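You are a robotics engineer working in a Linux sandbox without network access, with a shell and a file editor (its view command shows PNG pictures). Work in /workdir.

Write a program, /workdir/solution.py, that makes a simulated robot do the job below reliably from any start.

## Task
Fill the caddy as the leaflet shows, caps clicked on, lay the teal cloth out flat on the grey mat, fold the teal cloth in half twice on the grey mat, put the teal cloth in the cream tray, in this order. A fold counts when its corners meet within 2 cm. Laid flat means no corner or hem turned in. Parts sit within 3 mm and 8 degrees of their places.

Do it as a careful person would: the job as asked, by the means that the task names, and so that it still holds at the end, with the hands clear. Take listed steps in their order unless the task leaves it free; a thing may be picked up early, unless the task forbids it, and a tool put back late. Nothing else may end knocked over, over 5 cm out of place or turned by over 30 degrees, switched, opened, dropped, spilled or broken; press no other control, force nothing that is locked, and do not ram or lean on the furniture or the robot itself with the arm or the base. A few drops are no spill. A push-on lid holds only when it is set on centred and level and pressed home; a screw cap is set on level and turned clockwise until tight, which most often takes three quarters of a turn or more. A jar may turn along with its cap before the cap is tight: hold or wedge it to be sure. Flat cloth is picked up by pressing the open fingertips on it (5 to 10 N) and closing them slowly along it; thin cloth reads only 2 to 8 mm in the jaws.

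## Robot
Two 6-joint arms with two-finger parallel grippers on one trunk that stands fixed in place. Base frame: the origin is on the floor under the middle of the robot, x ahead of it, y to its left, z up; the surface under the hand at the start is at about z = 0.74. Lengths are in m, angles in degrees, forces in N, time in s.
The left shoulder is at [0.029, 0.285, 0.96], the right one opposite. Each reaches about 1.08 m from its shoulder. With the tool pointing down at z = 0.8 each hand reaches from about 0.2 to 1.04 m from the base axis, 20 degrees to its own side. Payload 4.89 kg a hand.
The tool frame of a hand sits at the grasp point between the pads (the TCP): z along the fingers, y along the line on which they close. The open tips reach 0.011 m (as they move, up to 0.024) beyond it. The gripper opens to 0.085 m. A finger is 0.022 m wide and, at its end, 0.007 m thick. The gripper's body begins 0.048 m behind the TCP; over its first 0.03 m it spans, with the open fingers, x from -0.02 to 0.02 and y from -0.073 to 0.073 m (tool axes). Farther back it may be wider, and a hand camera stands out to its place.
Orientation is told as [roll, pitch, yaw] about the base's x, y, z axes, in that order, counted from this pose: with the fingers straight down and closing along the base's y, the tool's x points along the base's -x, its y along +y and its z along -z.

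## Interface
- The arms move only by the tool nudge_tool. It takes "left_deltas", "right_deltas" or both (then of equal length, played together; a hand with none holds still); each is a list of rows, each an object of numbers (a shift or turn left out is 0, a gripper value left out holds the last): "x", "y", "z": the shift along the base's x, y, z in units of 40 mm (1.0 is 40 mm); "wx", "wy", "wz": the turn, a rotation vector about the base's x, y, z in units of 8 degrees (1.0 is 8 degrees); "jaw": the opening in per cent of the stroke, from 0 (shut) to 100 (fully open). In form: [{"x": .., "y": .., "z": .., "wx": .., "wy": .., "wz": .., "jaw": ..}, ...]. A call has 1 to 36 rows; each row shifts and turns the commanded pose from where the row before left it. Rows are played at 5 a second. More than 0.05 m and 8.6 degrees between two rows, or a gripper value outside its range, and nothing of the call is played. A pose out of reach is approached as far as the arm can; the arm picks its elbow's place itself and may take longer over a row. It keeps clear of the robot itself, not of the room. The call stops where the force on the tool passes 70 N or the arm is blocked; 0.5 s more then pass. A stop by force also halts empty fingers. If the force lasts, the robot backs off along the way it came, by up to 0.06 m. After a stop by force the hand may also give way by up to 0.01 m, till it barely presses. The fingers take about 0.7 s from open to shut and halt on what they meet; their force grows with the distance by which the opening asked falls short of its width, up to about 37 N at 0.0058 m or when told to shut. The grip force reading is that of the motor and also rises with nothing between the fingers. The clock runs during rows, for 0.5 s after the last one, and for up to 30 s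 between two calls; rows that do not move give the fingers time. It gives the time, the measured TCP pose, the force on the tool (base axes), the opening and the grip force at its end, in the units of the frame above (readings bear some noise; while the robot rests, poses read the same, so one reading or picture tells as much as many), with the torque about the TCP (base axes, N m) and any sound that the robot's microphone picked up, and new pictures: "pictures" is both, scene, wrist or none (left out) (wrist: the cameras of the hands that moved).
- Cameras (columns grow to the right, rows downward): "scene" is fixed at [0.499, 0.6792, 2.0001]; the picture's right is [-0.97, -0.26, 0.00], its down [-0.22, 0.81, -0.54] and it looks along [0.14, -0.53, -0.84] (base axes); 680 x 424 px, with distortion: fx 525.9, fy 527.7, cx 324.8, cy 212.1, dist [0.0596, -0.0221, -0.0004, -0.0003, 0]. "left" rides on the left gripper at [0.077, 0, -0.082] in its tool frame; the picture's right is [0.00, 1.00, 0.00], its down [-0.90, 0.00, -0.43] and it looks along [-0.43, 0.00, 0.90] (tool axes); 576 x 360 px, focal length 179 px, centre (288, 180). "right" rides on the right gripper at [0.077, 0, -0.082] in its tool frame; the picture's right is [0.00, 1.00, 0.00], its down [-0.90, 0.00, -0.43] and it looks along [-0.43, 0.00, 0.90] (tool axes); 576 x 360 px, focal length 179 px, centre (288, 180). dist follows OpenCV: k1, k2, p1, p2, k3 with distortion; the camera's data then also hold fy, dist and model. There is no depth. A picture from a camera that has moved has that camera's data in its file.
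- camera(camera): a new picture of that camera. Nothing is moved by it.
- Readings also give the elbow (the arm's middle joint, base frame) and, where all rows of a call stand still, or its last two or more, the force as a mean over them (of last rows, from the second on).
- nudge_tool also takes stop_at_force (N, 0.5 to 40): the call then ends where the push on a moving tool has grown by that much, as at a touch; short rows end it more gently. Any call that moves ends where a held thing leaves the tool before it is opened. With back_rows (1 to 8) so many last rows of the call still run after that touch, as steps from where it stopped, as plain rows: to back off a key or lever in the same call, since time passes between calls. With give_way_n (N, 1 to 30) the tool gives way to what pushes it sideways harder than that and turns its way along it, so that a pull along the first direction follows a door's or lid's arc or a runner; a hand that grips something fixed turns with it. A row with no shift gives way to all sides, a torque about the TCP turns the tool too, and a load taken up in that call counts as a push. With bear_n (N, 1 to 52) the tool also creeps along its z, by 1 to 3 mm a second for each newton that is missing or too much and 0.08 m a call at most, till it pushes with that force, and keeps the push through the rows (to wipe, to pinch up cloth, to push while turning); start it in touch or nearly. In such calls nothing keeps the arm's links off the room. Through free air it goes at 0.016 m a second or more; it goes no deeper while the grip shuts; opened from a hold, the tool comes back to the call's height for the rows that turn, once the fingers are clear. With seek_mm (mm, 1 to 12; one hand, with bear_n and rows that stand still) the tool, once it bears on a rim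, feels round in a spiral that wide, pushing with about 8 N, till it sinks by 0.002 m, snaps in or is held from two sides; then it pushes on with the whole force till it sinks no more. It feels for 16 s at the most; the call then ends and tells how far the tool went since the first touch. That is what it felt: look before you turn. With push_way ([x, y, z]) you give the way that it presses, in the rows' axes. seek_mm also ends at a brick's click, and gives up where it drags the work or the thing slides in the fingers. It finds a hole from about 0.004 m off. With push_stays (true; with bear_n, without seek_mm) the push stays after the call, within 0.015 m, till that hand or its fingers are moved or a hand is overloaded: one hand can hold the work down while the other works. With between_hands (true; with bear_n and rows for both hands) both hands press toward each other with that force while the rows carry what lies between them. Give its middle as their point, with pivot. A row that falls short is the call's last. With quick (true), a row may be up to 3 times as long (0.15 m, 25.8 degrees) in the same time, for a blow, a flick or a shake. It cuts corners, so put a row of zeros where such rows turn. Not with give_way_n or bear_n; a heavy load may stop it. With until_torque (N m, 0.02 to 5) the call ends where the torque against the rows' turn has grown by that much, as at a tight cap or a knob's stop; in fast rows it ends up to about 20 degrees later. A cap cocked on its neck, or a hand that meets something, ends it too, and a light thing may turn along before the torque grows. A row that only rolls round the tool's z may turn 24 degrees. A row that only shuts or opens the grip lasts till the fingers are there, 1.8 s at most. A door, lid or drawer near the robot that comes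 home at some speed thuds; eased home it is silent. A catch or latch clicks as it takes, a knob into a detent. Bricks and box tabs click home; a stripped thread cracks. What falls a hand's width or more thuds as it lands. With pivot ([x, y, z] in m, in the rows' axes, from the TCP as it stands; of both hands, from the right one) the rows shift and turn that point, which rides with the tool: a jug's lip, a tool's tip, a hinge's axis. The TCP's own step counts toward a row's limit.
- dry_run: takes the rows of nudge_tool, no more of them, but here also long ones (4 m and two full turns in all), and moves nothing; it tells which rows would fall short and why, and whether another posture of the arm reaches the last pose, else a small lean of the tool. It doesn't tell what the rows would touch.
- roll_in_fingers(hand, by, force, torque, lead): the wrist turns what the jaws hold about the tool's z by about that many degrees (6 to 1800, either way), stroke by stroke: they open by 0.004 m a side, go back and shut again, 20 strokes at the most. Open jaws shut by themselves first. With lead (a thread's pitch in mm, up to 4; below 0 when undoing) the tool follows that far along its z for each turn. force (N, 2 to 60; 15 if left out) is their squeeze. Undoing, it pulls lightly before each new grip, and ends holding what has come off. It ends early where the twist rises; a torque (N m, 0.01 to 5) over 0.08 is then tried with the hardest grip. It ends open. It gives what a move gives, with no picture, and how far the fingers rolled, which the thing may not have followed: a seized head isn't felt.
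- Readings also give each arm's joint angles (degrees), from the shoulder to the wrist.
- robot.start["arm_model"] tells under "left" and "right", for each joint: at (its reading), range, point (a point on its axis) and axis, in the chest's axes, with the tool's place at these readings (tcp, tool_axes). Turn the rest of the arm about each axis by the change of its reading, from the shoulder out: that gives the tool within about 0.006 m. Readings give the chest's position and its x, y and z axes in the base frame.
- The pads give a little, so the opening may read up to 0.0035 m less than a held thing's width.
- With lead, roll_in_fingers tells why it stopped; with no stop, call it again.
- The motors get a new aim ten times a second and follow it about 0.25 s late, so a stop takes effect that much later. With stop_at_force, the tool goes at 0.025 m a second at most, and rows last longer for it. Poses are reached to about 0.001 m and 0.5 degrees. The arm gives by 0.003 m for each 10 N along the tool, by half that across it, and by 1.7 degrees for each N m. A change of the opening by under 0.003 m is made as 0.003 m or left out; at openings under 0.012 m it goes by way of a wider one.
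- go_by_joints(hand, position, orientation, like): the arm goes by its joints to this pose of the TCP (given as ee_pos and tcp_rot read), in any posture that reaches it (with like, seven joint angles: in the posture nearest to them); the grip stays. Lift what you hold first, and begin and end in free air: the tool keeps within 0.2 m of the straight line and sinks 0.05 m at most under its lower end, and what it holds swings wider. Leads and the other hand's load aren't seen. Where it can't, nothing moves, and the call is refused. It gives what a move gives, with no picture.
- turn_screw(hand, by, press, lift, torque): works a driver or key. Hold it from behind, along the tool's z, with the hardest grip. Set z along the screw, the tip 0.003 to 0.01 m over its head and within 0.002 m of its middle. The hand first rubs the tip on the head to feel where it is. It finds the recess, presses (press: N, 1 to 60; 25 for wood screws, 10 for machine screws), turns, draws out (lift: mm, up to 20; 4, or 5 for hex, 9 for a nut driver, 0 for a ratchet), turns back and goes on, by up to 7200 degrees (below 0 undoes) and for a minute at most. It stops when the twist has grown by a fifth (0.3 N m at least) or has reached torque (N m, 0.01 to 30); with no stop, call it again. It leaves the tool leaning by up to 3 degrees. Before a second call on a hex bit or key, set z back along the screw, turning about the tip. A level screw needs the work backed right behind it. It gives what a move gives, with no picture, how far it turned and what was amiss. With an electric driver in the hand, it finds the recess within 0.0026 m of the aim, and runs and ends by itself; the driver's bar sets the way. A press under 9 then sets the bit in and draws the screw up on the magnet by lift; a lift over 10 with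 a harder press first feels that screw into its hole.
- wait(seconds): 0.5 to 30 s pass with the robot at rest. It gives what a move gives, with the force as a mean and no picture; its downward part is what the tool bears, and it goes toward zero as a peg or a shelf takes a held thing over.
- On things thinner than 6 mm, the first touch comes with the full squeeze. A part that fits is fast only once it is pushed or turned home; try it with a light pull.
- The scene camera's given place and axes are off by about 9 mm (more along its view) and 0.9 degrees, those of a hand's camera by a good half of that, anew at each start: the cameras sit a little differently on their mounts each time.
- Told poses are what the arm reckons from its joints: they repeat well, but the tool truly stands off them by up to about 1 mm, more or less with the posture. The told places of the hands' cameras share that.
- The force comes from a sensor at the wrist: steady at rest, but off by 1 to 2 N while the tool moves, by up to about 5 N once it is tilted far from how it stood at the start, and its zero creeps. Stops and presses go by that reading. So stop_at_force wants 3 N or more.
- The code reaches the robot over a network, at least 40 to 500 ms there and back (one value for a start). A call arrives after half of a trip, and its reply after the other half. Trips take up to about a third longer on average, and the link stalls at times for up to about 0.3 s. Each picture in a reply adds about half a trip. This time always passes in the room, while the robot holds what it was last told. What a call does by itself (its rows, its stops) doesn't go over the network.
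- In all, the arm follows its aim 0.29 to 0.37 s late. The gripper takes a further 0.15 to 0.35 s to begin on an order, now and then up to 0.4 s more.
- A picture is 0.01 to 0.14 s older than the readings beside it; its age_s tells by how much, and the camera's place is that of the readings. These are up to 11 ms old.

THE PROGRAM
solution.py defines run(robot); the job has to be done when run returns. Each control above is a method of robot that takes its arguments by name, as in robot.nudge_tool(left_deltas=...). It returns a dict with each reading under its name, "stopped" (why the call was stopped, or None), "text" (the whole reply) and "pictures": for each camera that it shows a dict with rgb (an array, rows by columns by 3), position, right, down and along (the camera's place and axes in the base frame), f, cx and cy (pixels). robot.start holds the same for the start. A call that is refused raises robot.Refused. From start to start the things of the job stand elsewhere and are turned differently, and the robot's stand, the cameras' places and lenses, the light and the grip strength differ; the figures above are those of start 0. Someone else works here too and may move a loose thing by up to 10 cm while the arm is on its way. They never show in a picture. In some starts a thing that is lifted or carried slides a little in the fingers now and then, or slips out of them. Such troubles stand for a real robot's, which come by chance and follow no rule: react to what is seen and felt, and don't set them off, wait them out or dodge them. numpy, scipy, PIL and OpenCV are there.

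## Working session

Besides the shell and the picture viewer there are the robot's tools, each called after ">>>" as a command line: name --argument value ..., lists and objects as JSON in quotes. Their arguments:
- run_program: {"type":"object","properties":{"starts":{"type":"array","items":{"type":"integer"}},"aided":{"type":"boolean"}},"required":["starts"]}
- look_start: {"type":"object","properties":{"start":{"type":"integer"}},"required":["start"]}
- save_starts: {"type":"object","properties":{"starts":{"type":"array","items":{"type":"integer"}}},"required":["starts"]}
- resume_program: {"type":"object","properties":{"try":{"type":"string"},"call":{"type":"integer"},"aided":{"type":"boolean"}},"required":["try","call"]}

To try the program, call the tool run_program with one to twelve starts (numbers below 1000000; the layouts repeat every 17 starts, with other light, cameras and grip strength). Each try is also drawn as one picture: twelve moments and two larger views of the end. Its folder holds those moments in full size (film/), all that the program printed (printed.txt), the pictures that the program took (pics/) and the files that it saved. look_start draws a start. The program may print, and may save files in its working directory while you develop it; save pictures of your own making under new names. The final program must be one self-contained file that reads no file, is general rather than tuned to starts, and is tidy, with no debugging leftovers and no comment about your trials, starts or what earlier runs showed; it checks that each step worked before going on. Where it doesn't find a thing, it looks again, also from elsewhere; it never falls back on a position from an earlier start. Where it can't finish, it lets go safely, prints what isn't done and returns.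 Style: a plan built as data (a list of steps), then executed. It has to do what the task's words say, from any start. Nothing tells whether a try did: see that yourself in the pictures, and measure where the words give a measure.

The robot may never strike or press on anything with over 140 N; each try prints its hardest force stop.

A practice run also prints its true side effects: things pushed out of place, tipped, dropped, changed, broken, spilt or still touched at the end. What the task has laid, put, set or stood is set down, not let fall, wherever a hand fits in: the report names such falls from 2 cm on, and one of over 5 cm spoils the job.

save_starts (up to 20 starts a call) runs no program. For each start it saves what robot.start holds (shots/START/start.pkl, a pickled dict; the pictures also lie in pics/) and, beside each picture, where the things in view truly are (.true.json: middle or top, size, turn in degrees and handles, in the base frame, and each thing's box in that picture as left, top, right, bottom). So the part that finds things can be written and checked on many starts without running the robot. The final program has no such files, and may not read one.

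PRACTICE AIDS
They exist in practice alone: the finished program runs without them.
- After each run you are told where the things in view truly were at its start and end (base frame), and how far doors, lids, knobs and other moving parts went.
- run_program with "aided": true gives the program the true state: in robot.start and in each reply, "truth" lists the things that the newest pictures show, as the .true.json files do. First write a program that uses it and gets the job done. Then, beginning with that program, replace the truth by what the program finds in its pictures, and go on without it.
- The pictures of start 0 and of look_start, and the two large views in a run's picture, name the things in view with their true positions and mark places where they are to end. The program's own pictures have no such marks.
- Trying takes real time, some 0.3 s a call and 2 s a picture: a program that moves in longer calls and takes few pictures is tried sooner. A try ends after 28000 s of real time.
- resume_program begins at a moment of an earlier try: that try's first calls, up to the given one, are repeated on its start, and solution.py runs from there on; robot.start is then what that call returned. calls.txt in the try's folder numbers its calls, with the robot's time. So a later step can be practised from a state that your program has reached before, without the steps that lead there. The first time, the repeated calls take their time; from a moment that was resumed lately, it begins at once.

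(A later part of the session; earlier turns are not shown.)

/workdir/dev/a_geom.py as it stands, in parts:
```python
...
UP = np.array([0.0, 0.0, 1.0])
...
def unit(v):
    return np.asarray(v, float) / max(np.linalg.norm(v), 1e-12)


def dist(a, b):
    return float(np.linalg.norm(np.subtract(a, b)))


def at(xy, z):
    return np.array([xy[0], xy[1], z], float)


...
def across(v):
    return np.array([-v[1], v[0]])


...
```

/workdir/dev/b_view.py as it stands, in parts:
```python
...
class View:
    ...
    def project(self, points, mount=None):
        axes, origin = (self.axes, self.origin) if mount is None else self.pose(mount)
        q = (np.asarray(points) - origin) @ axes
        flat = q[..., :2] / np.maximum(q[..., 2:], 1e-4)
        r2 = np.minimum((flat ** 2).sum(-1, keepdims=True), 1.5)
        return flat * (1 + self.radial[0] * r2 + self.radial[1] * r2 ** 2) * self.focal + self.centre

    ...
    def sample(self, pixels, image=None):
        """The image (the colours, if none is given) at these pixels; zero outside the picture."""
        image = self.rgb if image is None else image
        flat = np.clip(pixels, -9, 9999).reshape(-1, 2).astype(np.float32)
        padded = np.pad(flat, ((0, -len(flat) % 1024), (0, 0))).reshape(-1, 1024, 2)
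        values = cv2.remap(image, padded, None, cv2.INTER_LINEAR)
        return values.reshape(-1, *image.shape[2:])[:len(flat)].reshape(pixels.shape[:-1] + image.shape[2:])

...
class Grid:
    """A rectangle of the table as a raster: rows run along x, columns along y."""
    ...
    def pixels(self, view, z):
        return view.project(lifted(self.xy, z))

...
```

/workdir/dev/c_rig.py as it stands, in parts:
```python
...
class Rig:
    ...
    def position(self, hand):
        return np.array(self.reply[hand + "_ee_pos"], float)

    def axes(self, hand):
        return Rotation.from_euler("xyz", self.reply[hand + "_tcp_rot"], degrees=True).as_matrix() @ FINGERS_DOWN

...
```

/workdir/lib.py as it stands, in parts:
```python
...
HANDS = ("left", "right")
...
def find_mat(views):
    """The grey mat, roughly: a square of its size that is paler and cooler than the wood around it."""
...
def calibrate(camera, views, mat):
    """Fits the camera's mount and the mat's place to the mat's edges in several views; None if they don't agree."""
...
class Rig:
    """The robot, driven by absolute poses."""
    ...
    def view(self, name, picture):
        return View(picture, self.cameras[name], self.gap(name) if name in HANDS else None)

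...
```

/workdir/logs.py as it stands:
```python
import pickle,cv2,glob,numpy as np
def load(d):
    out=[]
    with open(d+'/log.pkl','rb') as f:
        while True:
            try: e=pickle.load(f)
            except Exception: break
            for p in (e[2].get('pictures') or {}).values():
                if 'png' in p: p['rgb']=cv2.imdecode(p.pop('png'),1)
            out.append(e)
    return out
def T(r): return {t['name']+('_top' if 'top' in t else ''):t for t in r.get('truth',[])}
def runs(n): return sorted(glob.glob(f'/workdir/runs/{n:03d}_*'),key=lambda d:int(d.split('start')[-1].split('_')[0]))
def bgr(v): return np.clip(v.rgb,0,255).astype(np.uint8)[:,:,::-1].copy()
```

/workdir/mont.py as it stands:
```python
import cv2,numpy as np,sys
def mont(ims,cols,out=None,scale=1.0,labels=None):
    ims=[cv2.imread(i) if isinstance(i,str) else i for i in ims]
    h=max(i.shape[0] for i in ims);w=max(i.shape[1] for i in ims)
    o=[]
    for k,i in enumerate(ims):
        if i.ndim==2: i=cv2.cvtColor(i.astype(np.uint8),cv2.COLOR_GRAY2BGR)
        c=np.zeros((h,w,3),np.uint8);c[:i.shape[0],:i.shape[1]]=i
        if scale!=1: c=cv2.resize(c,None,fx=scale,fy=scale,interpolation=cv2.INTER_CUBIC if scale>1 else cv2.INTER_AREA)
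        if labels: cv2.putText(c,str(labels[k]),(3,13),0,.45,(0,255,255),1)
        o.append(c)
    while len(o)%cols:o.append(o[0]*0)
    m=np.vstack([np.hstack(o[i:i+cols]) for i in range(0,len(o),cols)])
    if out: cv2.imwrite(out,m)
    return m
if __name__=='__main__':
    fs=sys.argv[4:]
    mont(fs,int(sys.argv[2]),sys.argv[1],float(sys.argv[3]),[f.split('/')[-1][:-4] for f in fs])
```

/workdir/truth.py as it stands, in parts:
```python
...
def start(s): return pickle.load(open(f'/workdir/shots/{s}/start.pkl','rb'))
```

View /workdir/v/a.png

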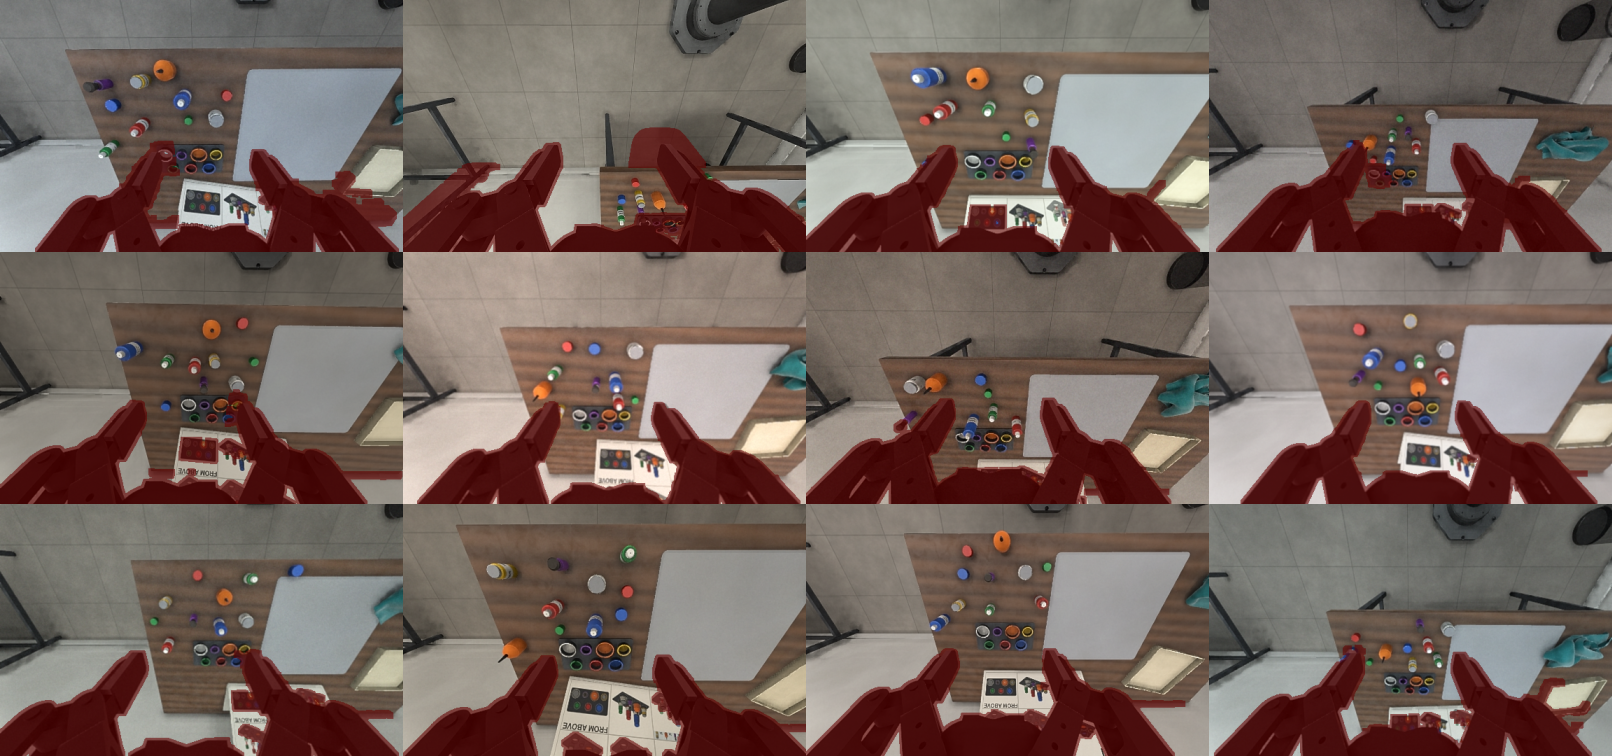

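>>> run_program --starts '[1,15,16,30,40,7]' --aided true

```text
start 1: the program ran to its end; ended at 55 s after 19 calls; force stops 0; side effects: none; picture: runs/006_start1/film.png
truly, at the start (base frame, m): screen spray bottle middle [0.72, -0.309, 0.782], turned -141.0 degrees; alcohol bottle middle [0.753, -0.386, 0.777], turned 63.0 degrees; lens polish bottle middle [0.852, -0.617, 0.773], turned -88.0 degrees; swab tube middle [0.757, -0.55, 0.767], turned -73.0 degrees; air blower middle [0.771, -0.476, 0.781], turned 168.0 degrees; lens brush middle [0.827, -0.538, 0.775], turned 104.0 degrees; cleaning putty pot middle [0.82, -0.338, 0.761], turned -85.0 degrees; blue bottle cap middle [0.784, -0.614, 0.75], turned -25.0 degrees; red bottle cap middle [0.69, -0.569, 0.75], turned -149.0 degrees; green bottle cap middle [0.668, -0.312, 0.75], turned 175.0 degrees; teal cloth middle [0.767, 0.227, 0.765], its own corners [[0.713, 0.309, 0.766], [0.773, 0.249, 0.741], [0.869, 0.161, 0.745], [0.732, 0.287, 0.782]], 20% lying open; grey mat top [0.883, -0.085, 0.742], turned -90.0 degrees; cream tray top [1.049, 0.277, 0.744], turned -102.0 degrees
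truly, at the end (base frame, m): screen spray bottle middle [0.72, -0.309, 0.782], turned -141.0 degrees; alcohol bottle middle [0.753, -0.386, 0.777], turned 63.0 degrees; lens polish bottle middle [0.852, -0.617, 0.773], turned -88.0 degrees; swab tube middle [0.757, -0.55, 0.767], turned -73.0 degrees; air blower middle [0.771, -0.476, 0.781], turned 168.0 degrees; lens brush middle [0.827, -0.538, 0.775], turned 104.0 degrees; cleaning putty pot middle [0.82, -0.338, 0.761], turned -85.0 degrees; blue bottle cap middle [0.784, -0.614, 0.75], turned -25.0 degrees; red bottle cap middle [0.69, -0.569, 0.75], turned -149.0 degrees; green bottle cap middle [0.668, -0.312, 0.75], turned 175.0 degrees; teal cloth middle [0.767, 0.227, 0.765], its own corners [[0.713, 0.309, 0.766], [0.773, 0.249, 0.741], [0.869, 0.161, 0.745], [0.732, 0.287, 0.782]], 20% lying open; grey mat top [0.883, -0.085, 0.742], turned -90.0 degrees; cream tray top [1.049, 0.277, 0.744], turned -102.0 degrees; cleaning caddy middle [0.966, -0.425, 0.75], turned -90.0 degrees; cream tray middle [1.049, 0.277, 0.751], turned -102.0 degrees
real 39

start 15: the program ran to its end; ended at 46 s after 19 calls; force stops 0; side effects: none; picture: runs/006_start15/film.png
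truly, at the start (base frame, m): screen spray bottle middle [0.516, -0.259, 0.782], turned 153.0 degrees; alcohol bottle middle [0.475, -0.084, 0.777], turned 68.0 degrees; lens polish bottle middle [0.594, -0.261, 0.773], turned -44.0 degrees; swab tube middle [0.649, -0.192, 0.767], turned 93.0 degrees; air blower middle [0.717, -0.451, 0.781], turned -179.0 degrees; lens brush middle [0.558, -0.411, 0.775], turned -10.0 degrees; cleaning putty pot middle [0.575, -0.472, 0.761], turned 35.0 degrees; blue bottle cap middle [0.666, -0.3, 0.75], turned 0.0 degrees; red bottle cap middle [0.572, -0.205, 0.75], turned -3.0 degrees; green bottle cap middle [0.584, -0.161, 0.75], turned -105.0 degrees; teal cloth middle [0.571, 0.354, 0.757], its own corners [[0.522, 0.441, 0.771], [0.561, 0.385, 0.741], [0.692, 0.29, 0.747], [0.561, 0.447, 0.745]], 28% lying open; grey mat top [0.683, 0.065, 0.742], turned -90.0 degrees; cream tray top [0.846, 0.428, 0.744], turned -86.0 degrees; cleaning caddy middle [0.766, -0.275, 0.75], turned -90.0 degrees; cream tray middle [0.846, 0.428, 0.751], turned -86.0 degrees
truly, at the end (base frame, m): screen spray bottle middle [0.516, -0.259, 0.782], turned 153.0 degrees; alcohol bottle middle [0.475, -0.084, 0.777], turned 68.0 degrees; lens polish bottle middle [0.594, -0.261, 0.773], turned -44.0 degrees; swab tube middle [0.649, -0.192, 0.767], turned 93.0 degrees; air blower middle [0.717, -0.451, 0.781], turned -179.0 degrees; lens brush middle [0.558, -0.411, 0.775], turned -10.0 degrees; cleaning putty pot middle [0.575, -0.472, 0.761], turned 35.0 degrees; blue bottle cap middle [0.666, -0.3, 0.75], turned 0.0 degrees; red bottle cap middle [0.572, -0.205, 0.75], turned -3.0 degrees; green bottle cap middle [0.584, -0.161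, 0.75], turned -105.0 degrees; teal cloth middle [0.571, 0.354, 0.757], its own corners [[0.522, 0.441, 0.771], [0.561, 0.385, 0.741], [0.692, 0.29, 0.747], [0.561, 0.447, 0.745]], 28% lying open; grey mat top [0.683, 0.065, 0.742], turned -90.0 degrees; cream tray top [0.846, 0.428, 0.744], turned -86.0 degrees; cleaning caddy middle [0.766, -0.275, 0.75], turned -90.0 degrees; cream tray middle [0.846, 0.428, 0.751], turned -86.0 degrees; leaflet middle [1.011, -0.029, 0.873], turned -93.0 degrees
real 37

start 16: the program ran to its end; ended at 51 s after 19 calls; force stops 0; side effects: none; picture: runs/006_start16/film.png
truly, at the start (base frame, m): screen spray bottle middle [0.4, -0.202, 0.782], turned 111.0 degrees; alcohol bottle middle [0.39, -0.542, 0.777], turned 146.0 degrees; lens polish bottle middle [0.33, -0.411, 0.773], turned -72.0 degrees; swab tube middle [0.537, -0.507, 0.767], turned 158.0 degrees; air blower middle [0.447, -0.273, 0.781], turned 55.0 degrees; lens brush middle [0.607, -0.514, 0.775], turned -146.0 degrees; cleaning putty pot middle [0.455, -0.348, 0.761], turned -37.0 degrees; blue bottle cap middle [0.315, -0.317, 0.75], turned 83.0 degrees; red bottle cap middle [0.287, -0.209, 0.75], turned -22.0 degrees; green bottle cap middle [0.336, -0.254, 0.75], turned -61.0 degrees; teal cloth middle [0.345, 0.333, 0.761], its own corners [[0.3, 0.419, 0.748], [0.362, 0.371, 0.741], [0.435, 0.283, 0.745], [0.291, 0.372, 0.749]], 20% lying open; grey mat top [0.483, 0.015, 0.742], turned -90.0 degrees; cream tray top [0.646, 0.337, 0.744], turned -107.0 degrees; cleaning caddy middle [0.566, -0.325, 0.75], turned -90.0 degrees; cream tray middle [0.646, 0.337, 0.751], turned -107.0 degrees; leaflet middle [0.808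, -0.093, 0.873], turned -87.0 degrees
truly, at the end (base frame, m): screen spray bottle middle [0.4, -0.202, 0.782], turned 111.0 degrees; alcohol bottle middle [0.39, -0.542, 0.777], turned 146.0 degrees; lens polish bottle middle [0.33, -0.411, 0.773], turned -72.0 degrees; swab tube middle [0.537, -0.507, 0.767], turned 158.0 degrees; air blower middle [0.447, -0.273, 0.781], turned 55.0 degrees; lens brush middle [0.607, -0.514, 0.775], turned -146.0 degrees; cleaning putty pot middle [0.455, -0.348, 0.761], turned -37.0 degrees; blue bottle cap middle [0.315, -0.317, 0.75], turned 83.0 degrees; red bottle cap middle [0.287, -0.209, 0.75], turned -22.0 degrees; green bottle cap middle [0.336, -0.254, 0.75], turned -61.0 degrees; teal cloth middle [0.345, 0.333, 0.761], its own corners [[0.3, 0.419, 0.748], [0.362, 0.371, 0.741], [0.435, 0.283, 0.745], [0.291, 0.372, 0.749]], 20% lying open; grey mat top [0.483, 0.015, 0.742], turned -90.0 degrees; cream tray top [0.646, 0.337, 0.744], turned -107.0 degrees; cleaning caddy middle [0.566, -0.325, 0.75], turned -90.0 degrees; cream tray middle [0.646, 0.337, 0.751], turned -107.0 degrees
real 37

start 30: the program ran to its end; ended at 48 s after 19 calls; force stops 0; side effects: none; picture: runs/006_start30/film.png
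truly, at the start (base frame, m): screen spray bottle middle [0.668, -0.242, 0.782], turned 90.0 degrees; alcohol bottle middle [0.757, -0.372, 0.777], turned -80.0 degrees; lens polish bottle middle [0.649, -0.372, 0.773], turned 21.0 degrees; swab tube middle [0.741, -0.273, 0.767], turned 17.0 degrees; air blower middle [0.659, -0.438, 0.781], turned 119.0 degrees; lens brush middle [0.601, -0.247, 0.775], turned -73.0 degrees; cleaning putty pot middle [0.728, -0.201, 0.761], turned 1.0 degrees; blue bottle cap middle [0.745, -0.474, 0.75], turned -136.0 degrees; red bottle cap middle [0.67, -0.522, 0.75], turned 97.0 degrees; green bottle cap middle [0.631, -0.297, 0.75], turned 46.0 degrees; teal cloth middle [0.683, 0.37, 0.763], its own corners [[0.605, 0.44, 0.754], [0.67, 0.414, 0.741], [0.772, 0.302, 0.741], [0.664, 0.441, 0.759]], 16% lying open; grey mat top [0.783, 0.015, 0.742], turned -90.0 degrees; cream tray top [0.915, 0.338, 0.744], turned -91.0 degrees; cleaning caddy middle [0.866, -0.325, 0.75], turned -90.0 degrees
truly, at the end (base frame, m): screen spray bottle middle [0.668, -0.242, 0.782], turned 90.0 degrees; alcohol bottle middle [0.757, -0.372, 0.777], turned -80.0 degrees; lens polish bottle middle [0.649, -0.372, 0.773], turned 21.0 degrees; swab tube middle [0.741, -0.273, 0.767], turned 17.0 degrees; air blower middle [0.659, -0.438, 0.781], turned 119.0 degrees; lens brush middle [0.601, -0.247, 0.775], turned -73.0 degrees; cleaning putty pot middle [0.728, -0.201, 0.761], turned 1.0 degrees; blue bottle cap middle [0.745, -0.474, 0.75], turned -136.0 degrees; red bottle cap middle [0.67, -0.522, 0.75], turned 97.0 degrees; green bottle cap middle [0.631, -0.297, 0.75], turned 46.0 degrees; teal cloth middle [0.683, 0.37, 0.763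], its own corners [[0.605, 0.44, 0.754], [0.67, 0.414, 0.741], [0.772, 0.302, 0.741], [0.664, 0.441, 0.759]], 16% lying open; grey mat top [0.783, 0.015, 0.742], turned -90.0 degrees; cream tray top [0.915, 0.338, 0.744], turned -91.0 degrees; cleaning caddy middle [0.866, -0.325, 0.75], turned -90.0 degrees; cream tray middle [0.915, 0.338, 0.751], turned -91.0 degrees
real 34

start 40: the program ran to its end; ended at 53 s after 19 calls; force stops 0; side effects: none; picture: runs/006_start40/film.png
truly, at the start (base frame, m): screen spray bottle middle [0.807, -0.356, 0.782], turned 97.0 degrees; alcohol bottle middle [0.812, -0.21, 0.777], turned -8.0 degrees; lens polish bottle middle [0.758, -0.285, 0.773], turned -44.0 degrees; swab tube middle [0.842, -0.509, 0.767], turned -12.0 degrees; air blower middle [0.659, -0.441, 0.781], turned 175.0 degrees; lens brush middle [0.789, -0.558, 0.775], turned -22.0 degrees; cleaning putty pot middle [0.668, -0.504, 0.761], turned 120.0 degrees; blue bottle cap middle [0.655, -0.317, 0.75], turned 66.0 degrees; red bottle cap middle [0.808, -0.459, 0.75], turned 38.0 degrees; green bottle cap middle [0.701, -0.299, 0.75], turned 94.0 degrees; teal cloth middle [0.69, 0.325, 0.757], its own corners [[0.618, 0.402, 0.771], [0.673, 0.343, 0.741], [0.772, 0.308, 0.741], [0.677, 0.413, 0.741]], 27% lying open; grey mat top [0.833, 0.015, 0.742], turned -90.0 degrees; cream tray top [0.978, 0.346, 0.744], turned -100.0 degrees
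truly, at the end (base frame, m): screen spray bottle middle [0.807, -0.356, 0.782], turned 97.0 degrees; alcohol bottle middle [0.812, -0.21, 0.777], turned -8.0 degrees; lens polish bottle middle [0.758, -0.285, 0.773], turned -44.0 degrees; swab tube middle [0.842, -0.509, 0.767], turned -12.0 degrees; air blower middle [0.659, -0.441, 0.781], turned 175.0 degrees; lens brush middle [0.789, -0.558, 0.775], turned -22.0 degrees; cleaning putty pot middle [0.668, -0.504, 0.761], turned 120.0 degrees; blue bottle cap middle [0.655, -0.317, 0.75], turned 66.0 degrees; red bottle cap middle [0.808, -0.459, 0.75], turned 38.0 degrees; green bottle cap middle [0.701, -0.299, 0.75], turned 94.0 degrees; teal cloth middle [0.69, 0.325, 0.757], its own corners [[0.618, 0.402, 0.771], [0.673, 0.343, 0.741], [0.772, 0.308, 0.741], [0.677, 0.413, 0.741]], 27% lying open; grey mat top [0.833, 0.015, 0.742], turned -90.0 degrees; cream tray top [0.978, 0.346, 0.744], turned -100.0 degrees; cleaning caddy middle [0.916, -0.325, 0.75], turned -90.0 degrees; cream tray middle [0.978, 0.346, 0.751], turned -100.0 degrees
real 37

start 7: the program ran to its end; ended at 49 s after 19 calls; force stops 0; side effects: none; picture: runs/006_start7/film.png
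truly, at the start (base frame, m): screen spray bottle middle [0.615, -0.355, 0.782], turned -11.0 degrees; alcohol bottle middle [0.666, -0.18, 0.777], turned 173.0 degrees; lens polish bottle middle [0.626, -0.241, 0.773], turned 179.0 degrees; swab tube middle [0.533, -0.264, 0.767], turned -130.0 degrees; air blower middle [0.706, -0.242, 0.781], turned 11.0 degrees; lens brush middle [0.672, -0.407, 0.775], turned -35.0 degrees; cleaning putty pot middle [0.598, -0.175, 0.761], turned -55.0 degrees; blue bottle cap middle [0.645, -0.292, 0.75], turned -116.0 degrees; red bottle cap middle [0.551, -0.386, 0.75], turned -134.0 degrees; green bottle cap middle [0.707, -0.36, 0.75], turned 160.0 degrees; teal cloth middle [0.618, 0.364, 0.759], its own corners [[0.577, 0.454, 0.775], [0.615, 0.402, 0.741], [0.693, 0.324, 0.741], [0.624, 0.435, 0.76]], 24% lying open; grey mat top [0.733, 0.065, 0.742], turned -90.0 degrees; cream tray top [0.875, 0.391, 0.744], turned -86.0 degrees; cleaning caddy middle [0.816, -0.275, 0.75], turned -90.0 degrees; cream tray middle [0.875, 0.391, 0.751], turned -86.0 degrees
truly, at the end (base frame, m): screen spray bottle middle [0.615, -0.355, 0.782], turned -11.0 degrees; alcohol bottle middle [0.666, -0.18, 0.777], turned 173.0 degrees; lens polish bottle middle [0.626, -0.241, 0.773], turned 179.0 degrees; swab tube middle [0.533, -0.264, 0.767], turned -130.0 degrees; air blower middle [0.706, -0.242, 0.781], turned 11.0 degrees; lens brush middle [0.672, -0.407, 0.775], turned -35.0 degrees; cleaning putty pot middle [0.598, -0.175, 0.761], turned -55.0 degrees; blue bottle cap middle [0.645, -0.292, 0.75], turned -116.0 degrees; red bottle cap middle [0.551, -0.386, 0.75], turned -134.0 degrees; green bottle cap middle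 [0.707, -0.36, 0.75], turned 160.0 degrees; teal cloth middle [0.618, 0.364, 0.759], its own corners [[0.577, 0.454, 0.775], [0.615, 0.402, 0.741], [0.693, 0.324, 0.741], [0.624, 0.435, 0.76]], 24% lying open; grey mat top [0.733, 0.065, 0.742], turned -90.0 degrees; cream tray top [0.875, 0.391, 0.744], turned -86.0 degrees; cleaning caddy middle [0.816, -0.275, 0.75], turned -90.0 degrees; cream tray middle [0.875, 0.391, 0.751], turned -86.0 degrees; leaflet middle [1.044, -0.098, 0.873], turned -100.0 degrees
real 35
```

```bash
cd /workdir; grep -h '^#' runs/004*/log.txt; cut -c1-220 runs/004_start1/log.txt | grep -v cloth | head -14
```

```text
grep: runs/004*/log.txt: No such file or directory
cut: runs/004_start1/log.txt: No such file or directory
```

```bash
cd /workdir; grep -h '^#' runs/006*/log.txt | cut -c1-200; cut -c1-220 runs/006_start1/log.txt | grep -v cloth | grep -v '^#'| head -9; cat > t_cal.py <<'E'
from lib import *
from logs import *
def setup(d):
    L=load(d)
    class R: start=L[0][2]
    rig=Rig(R)
    mat=find_mat([rig.view(n,p) for n,p in R.start['pictures'].items()])
    out={}
    for h in HANDS:
        vs=[rig.view(h,e[2]['pictures'][h]) for e in L[1:6]]
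        m=calibrate(rig.cameras[h],vs,mat); out[h]=(vs,m,calibrate.fit)
    return L,rig,out
if __name__=='__main__':
  np.set_printoptions(precision=4,suppress=True,linewidth=150)
  for d in runs(6):
    L,rig,out=setup(d); t=T(L[0][2])
    for h in HANDS:
        vs,m,f=out[h]
        print(d[-7:],h,(m.centre-t['grey mat_top']['top'][:2])*1e3,round(m.yaw,3),round(f.x[9],4),len(f.fun),np.median(np.abs(f.fun)).round(3),np.sqrt(np.diag(np.linalg.inv(f.jac.T@f.jac)))[:3]*.15e3)
E
python3 t_cal.py
```

```text
# 0 Square(centre=array([ 0.86, -0.07]), yaw=np.float64(0.0))
# 5 left Square(centre=array([ 0.8819, -0.0865]), yaw=np.float64(-0.04532083904590203)) [-0.0045  0.002   0.0017 -0.3237  0.1207 -0.0005]
# 5 right Square(centre=array([ 0.8815, -0.0853]), yaw=np.float64(-0.06370081486933145)) [-0.0041  0.0069  0.0073 -0.1132  0.27    0.3302]
# 0 Square(centre=array([0.69 , 0.065]), yaw=np.float64(0.0))
# 5 left Square(centre=array([0.6819, 0.067 ]), yaw=np.float64(0.13359210021988382)) [-0.0011 -0.0055 -0.0092  0.106   0.3135 -0.3095]
# 5 right Square(centre=array([0.6838, 0.0665]), yaw=np.float64(0.005733544266609044)) [ 0.0043  0.002   0.0043 -0.1274 -0.212  -0.6072]
# 0 Square(centre=array([0.48, 0.02]), yaw=np.float64(0.0))
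# 5 left Square(centre=array([0.483 , 0.0145]), yaw=np.float64(0.04350513975743957)) [-0.0027 -0.0056  0.0068 -0.4421 -0.0933  0.0422]
# 5 right Square(centre=array([0.4826, 0.0152]), yaw=np.float64(-0.021122355382585608)) [ 0.0009  0.0038  0.0019 -0.0142 -0.589  -0.0742]
# 0 Square(centre=array([0.78 , 0.005]), yaw=np.float64(0.0))
# 5 left Square(centre=array([0.7839, 0.0147]), yaw=np.float64(0.001292880895640018)) [ 0.0022 -0.0023 -0.0084 -0.8353  0.1769  0.0809]
# 5 right Square(centre=array([0.7825, 0.0153]), yaw=np.float64(-0.13947262313838185)) [ 0.0018  0.0029 -0.0033  0.617   0.1723  0.2413]
# 0 Square(centre=array([0.845, 0.01 ]), yaw=np.float64(0.0))
# 5 left Square(centre=array([0.8332, 0.0138]), yaw=np.float64(0.15062184950751512)) [ 0.0035 -0.0011  0.0011  1.1363  0.2195 -0.1212]
# 5 right Square(centre=array([0.8336, 0.0128]), yaw=np.float64(-0.1663210883867267)) [ 0.0009 -0.0021 -0.008  -0.2943 -0.0889  0.6313]
# 0 Square(centre=array([0.73, 0.06]), yaw=np.float64(0.0))
# 5 left Square(centre=array([0.7318, 0.0669]), yaw=np.float64(0.0689909719793541)) [-0.0006 -0.0031 -0.0059 -0.2598  0.4752 -0.0873]
# 5 right Square(centre=array([0.7329, 0.066 ]), yaw=np.float64(0.05668535739863968)) [-0.0029 -0.0005 -0.0048  0.0062  0.1493  0.2877]
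1 4.7 nudge _run_code<_run_module_as_main  L [0.8206, 0.0996, 0.9998] [0.0, 0.0, 0.0] F[0.11, 0.09, 0.51] g0.0853 0.1 R [0.8202, -0.2393, 0.9996] [0.0, 0.2, 0.0] F[0.83, 0.58, 0.27] g0.0853 0.0 
2 8.3 nudge _run_code<_run_module_as_main  L [0.8198, 0.1, 0.9393] [0.2, 0.2, 74.9] F[0.17, 0.3, 0.33] g0.0853 0.1 R [0.82, -0.2405, 0.9393] [-0.3, -0.2, -74.9] F[0.43, 0.24, 0.04] g0.0853 0.0 
3 13.8 nudge _run_code<_run_module_as_main  L [0.8198, 0.0995, 0.9396] [-0.3, 0.1, -74.9] F[-0.28, 0.24, 0.48] g0.0853 0.0 R [0.82, -0.2405, 0.9395] [0.2, -0.1, 74.7] F[0.07, -0.05, 0.05] g0.0853 0.0 
4 17.4 nudge _run_code<_run_module_as_main  L [0.86, 0.0999, 0.88] [-3.7, 10.6, -0.3] F[-0.32, 0.06, 0.47] g0.0853 0.1 R [0.8599, -0.2395, 0.8805] [1.5, 15.2, 0.6] F[-0.24, -0.17, -0.07] g0.0853 0.0 
5 20.1 nudge _run_code<_run_module_as_main  L [0.7594, 0.2307, 0.9794] [0.0, 9.8, -0.1] F[-0.38, 0.61, 0.22] g0.0853 0.1 R [0.7598, -0.3707, 0.9804] [-0.3, 10.0, -0.2] F[-0.59, -0.64, -0.51] g0.0853 0.1 
6 22.8 nudge _run_code  R [0.743, -0.5095, 0.9498] [0.1, 0.2, -0.1] F[0.37, -0.46, -0.19] g0.0853 0.1 
7 25.5 nudge _run_code  R [0.9434, -0.4092, 0.9002] [-0.1, -0.1, -0.1] F[0.29, 0.1, 0.36] g0.0853 0.1 
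8 27.3 nudge _run_code  R [0.9626, -0.4107, 0.8443] [-0.1, -0.1, -0.1] F[0.33, -0.09, -0.03] g0.0853 0.0 
9 30.5 nudge _run_code  R [0.9231, -0.4093, 0.8604] [0.0, 0.0, 70.3] F[0.12, 0.18, -0.06] g0.0853 0.1 
_start1 left [-1.0619 -1.4976] -0.045 0.3802 888 0.104 [0.052  0.0602 0.0842]
_start1 right [-1.4728 -0.3051] -0.064 0.3804 908 0.151 [0.0622 0.0905 0.0993]
_start7 left [-1.2265  1.8868] 0.069 0.3794 909 0.1 [0.0572 0.0594 0.0904]
_start7 right [-0.1025  1.0448] 0.057 0.3822 901 0.084 [0.0481 0.0531 0.0939]
start15 left [-1.0854  2.0175] 0.134 0.3803 923 0.133 [0.0622 0.0716 0.1023]
start15 right [0.799  1.5332] 0.006 0.3816 880 0.106 [0.053  0.0628 0.0868]
start16 left [ 0.0441 -0.4978] 0.044 0.3802 931 0.094 [0.0476 0.0551 0.0829]
start16 right [-0.3905  0.162 ] -0.021 0.3813 882 0.091 [0.0499 0.0584 0.0848]
start30 left [ 0.8846 -0.2997] 0.001 0.3811 764 0.096 [0.0621 0.0696 0.1009]
start30 right [-0.5359  0.2991] -0.139 0.3805 860 0.12 [0.0609 0.0718 0.1242]
start40 left [ 0.2463 -1.2382] 0.151 0.3815 934 0.091 [0.0503 0.0553 0.0771]
start40 right [ 0.6293 -2.1618] -0.166 0.3806 936 0.107 [0.0531 0.0617 0.0895]
```

```bash
cd /workdir; cat > t_geo.py <<'E'
from t_cal import *
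from mont import mont
ims=[];cad=[]
allv={}
for d in runs(6):
    L,rig,out=setup(d)
    allv[d]=(L,rig,out)
    for h in ('right',):
        e=L[4][2]; rig.reply=e; v=rig.view(h,e['pictures'][h])
        # plane x_tool=+0.011 (finger side face): rows z, cols y
        Z,Y=np.mgrid[.03:-.03:-.00025,-.065:.065:.00025]
        P=np.stack([Y*0+.011,Y,Z],-1)@rig.axes(h).T+rig.position(h)
        im=np.clip(v.sample(v.project(P))*1.6,0,255).astype(np.uint8)[:,:,::-1].copy()
        for y in(-.0425,.0425): cv2.line(im,(int((y+.065)/.00025),0),(int((y+.065)/.00025),240),(0,0,255),1)
        cv2.line(im,(0,76),(520,76),(0,0,255),1)
        ims.append(im)
mont(ims,3,'v/a.png')
d=runs(6)[2];L,rig,out=allv[d];t={}
for e in L: t.update(T(e[2]))
c=np.array(t['cleaning caddy']['centre'][:2]); g=Grid(c-[.07,.12],c+[.07,.12],.00025)
for i in (8,9):
    rig.reply=L[i][2]; v=rig.view('right',L[i][2]['pictures']['right'])
    im=np.clip(v.sample(g.pixels(v,.76)),0,255).astype(np.uint8)[:,:,::-1].copy(); cad.append(im)
mont(cad,2,'v/b.png')
# side profiles
prof=[]
for k,o in t.items():
    if 'size' in o and 'centre' in o and o['size'][0]<.05:
        best=None
        for d2,(L2,rig2,_) in allv.items():
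            t2=T(L2[0][2]); p=np.array(t2[k]['centre'])
            for e in L2[10:]:
                rig2.reply=e[2]; v=rig2.view('right',e[2]['pictures']['right']); r=dist(v.origin[:2],p[:2]); px=v.project(p)
                near=min(dist(p[:2]+unit(v.origin[:2]-p[:2])*.05,o2['centre'][:2]) for k2,o2 in t2.items() if 'centre' in o2 and k2!=k)
                if 40<px[0]<536 and 30<px[1]<200 and near>.045 and (best is None or abs(r-.16)<best[0]): best=(abs(r-.16),v,p)
        _,v,p=best; a=at(across(unit(v.origin[:2]-p[:2])),0)
        Z,Y=np.mgrid[.845:.715:-.00025,-.03:.03:.00025]
        im=np.clip(v.sample(v.project(at(p,0)+Y[...,None]*a+Z[...,None]*UP)),0,255).astype(np.uint8)[:,:,::-1].copy()
        for z in range(0,101,10): cv2.line(im,(0,int((.845-.74-z/1e3)/.00025)),(12,int((.845-.74-z/1e3)/.00025)),(0,255,255),1)
        prof.append(im)
mont(prof,5,'v/c.png')
E
python3 t_geo.py
```

```text
(no output)
```

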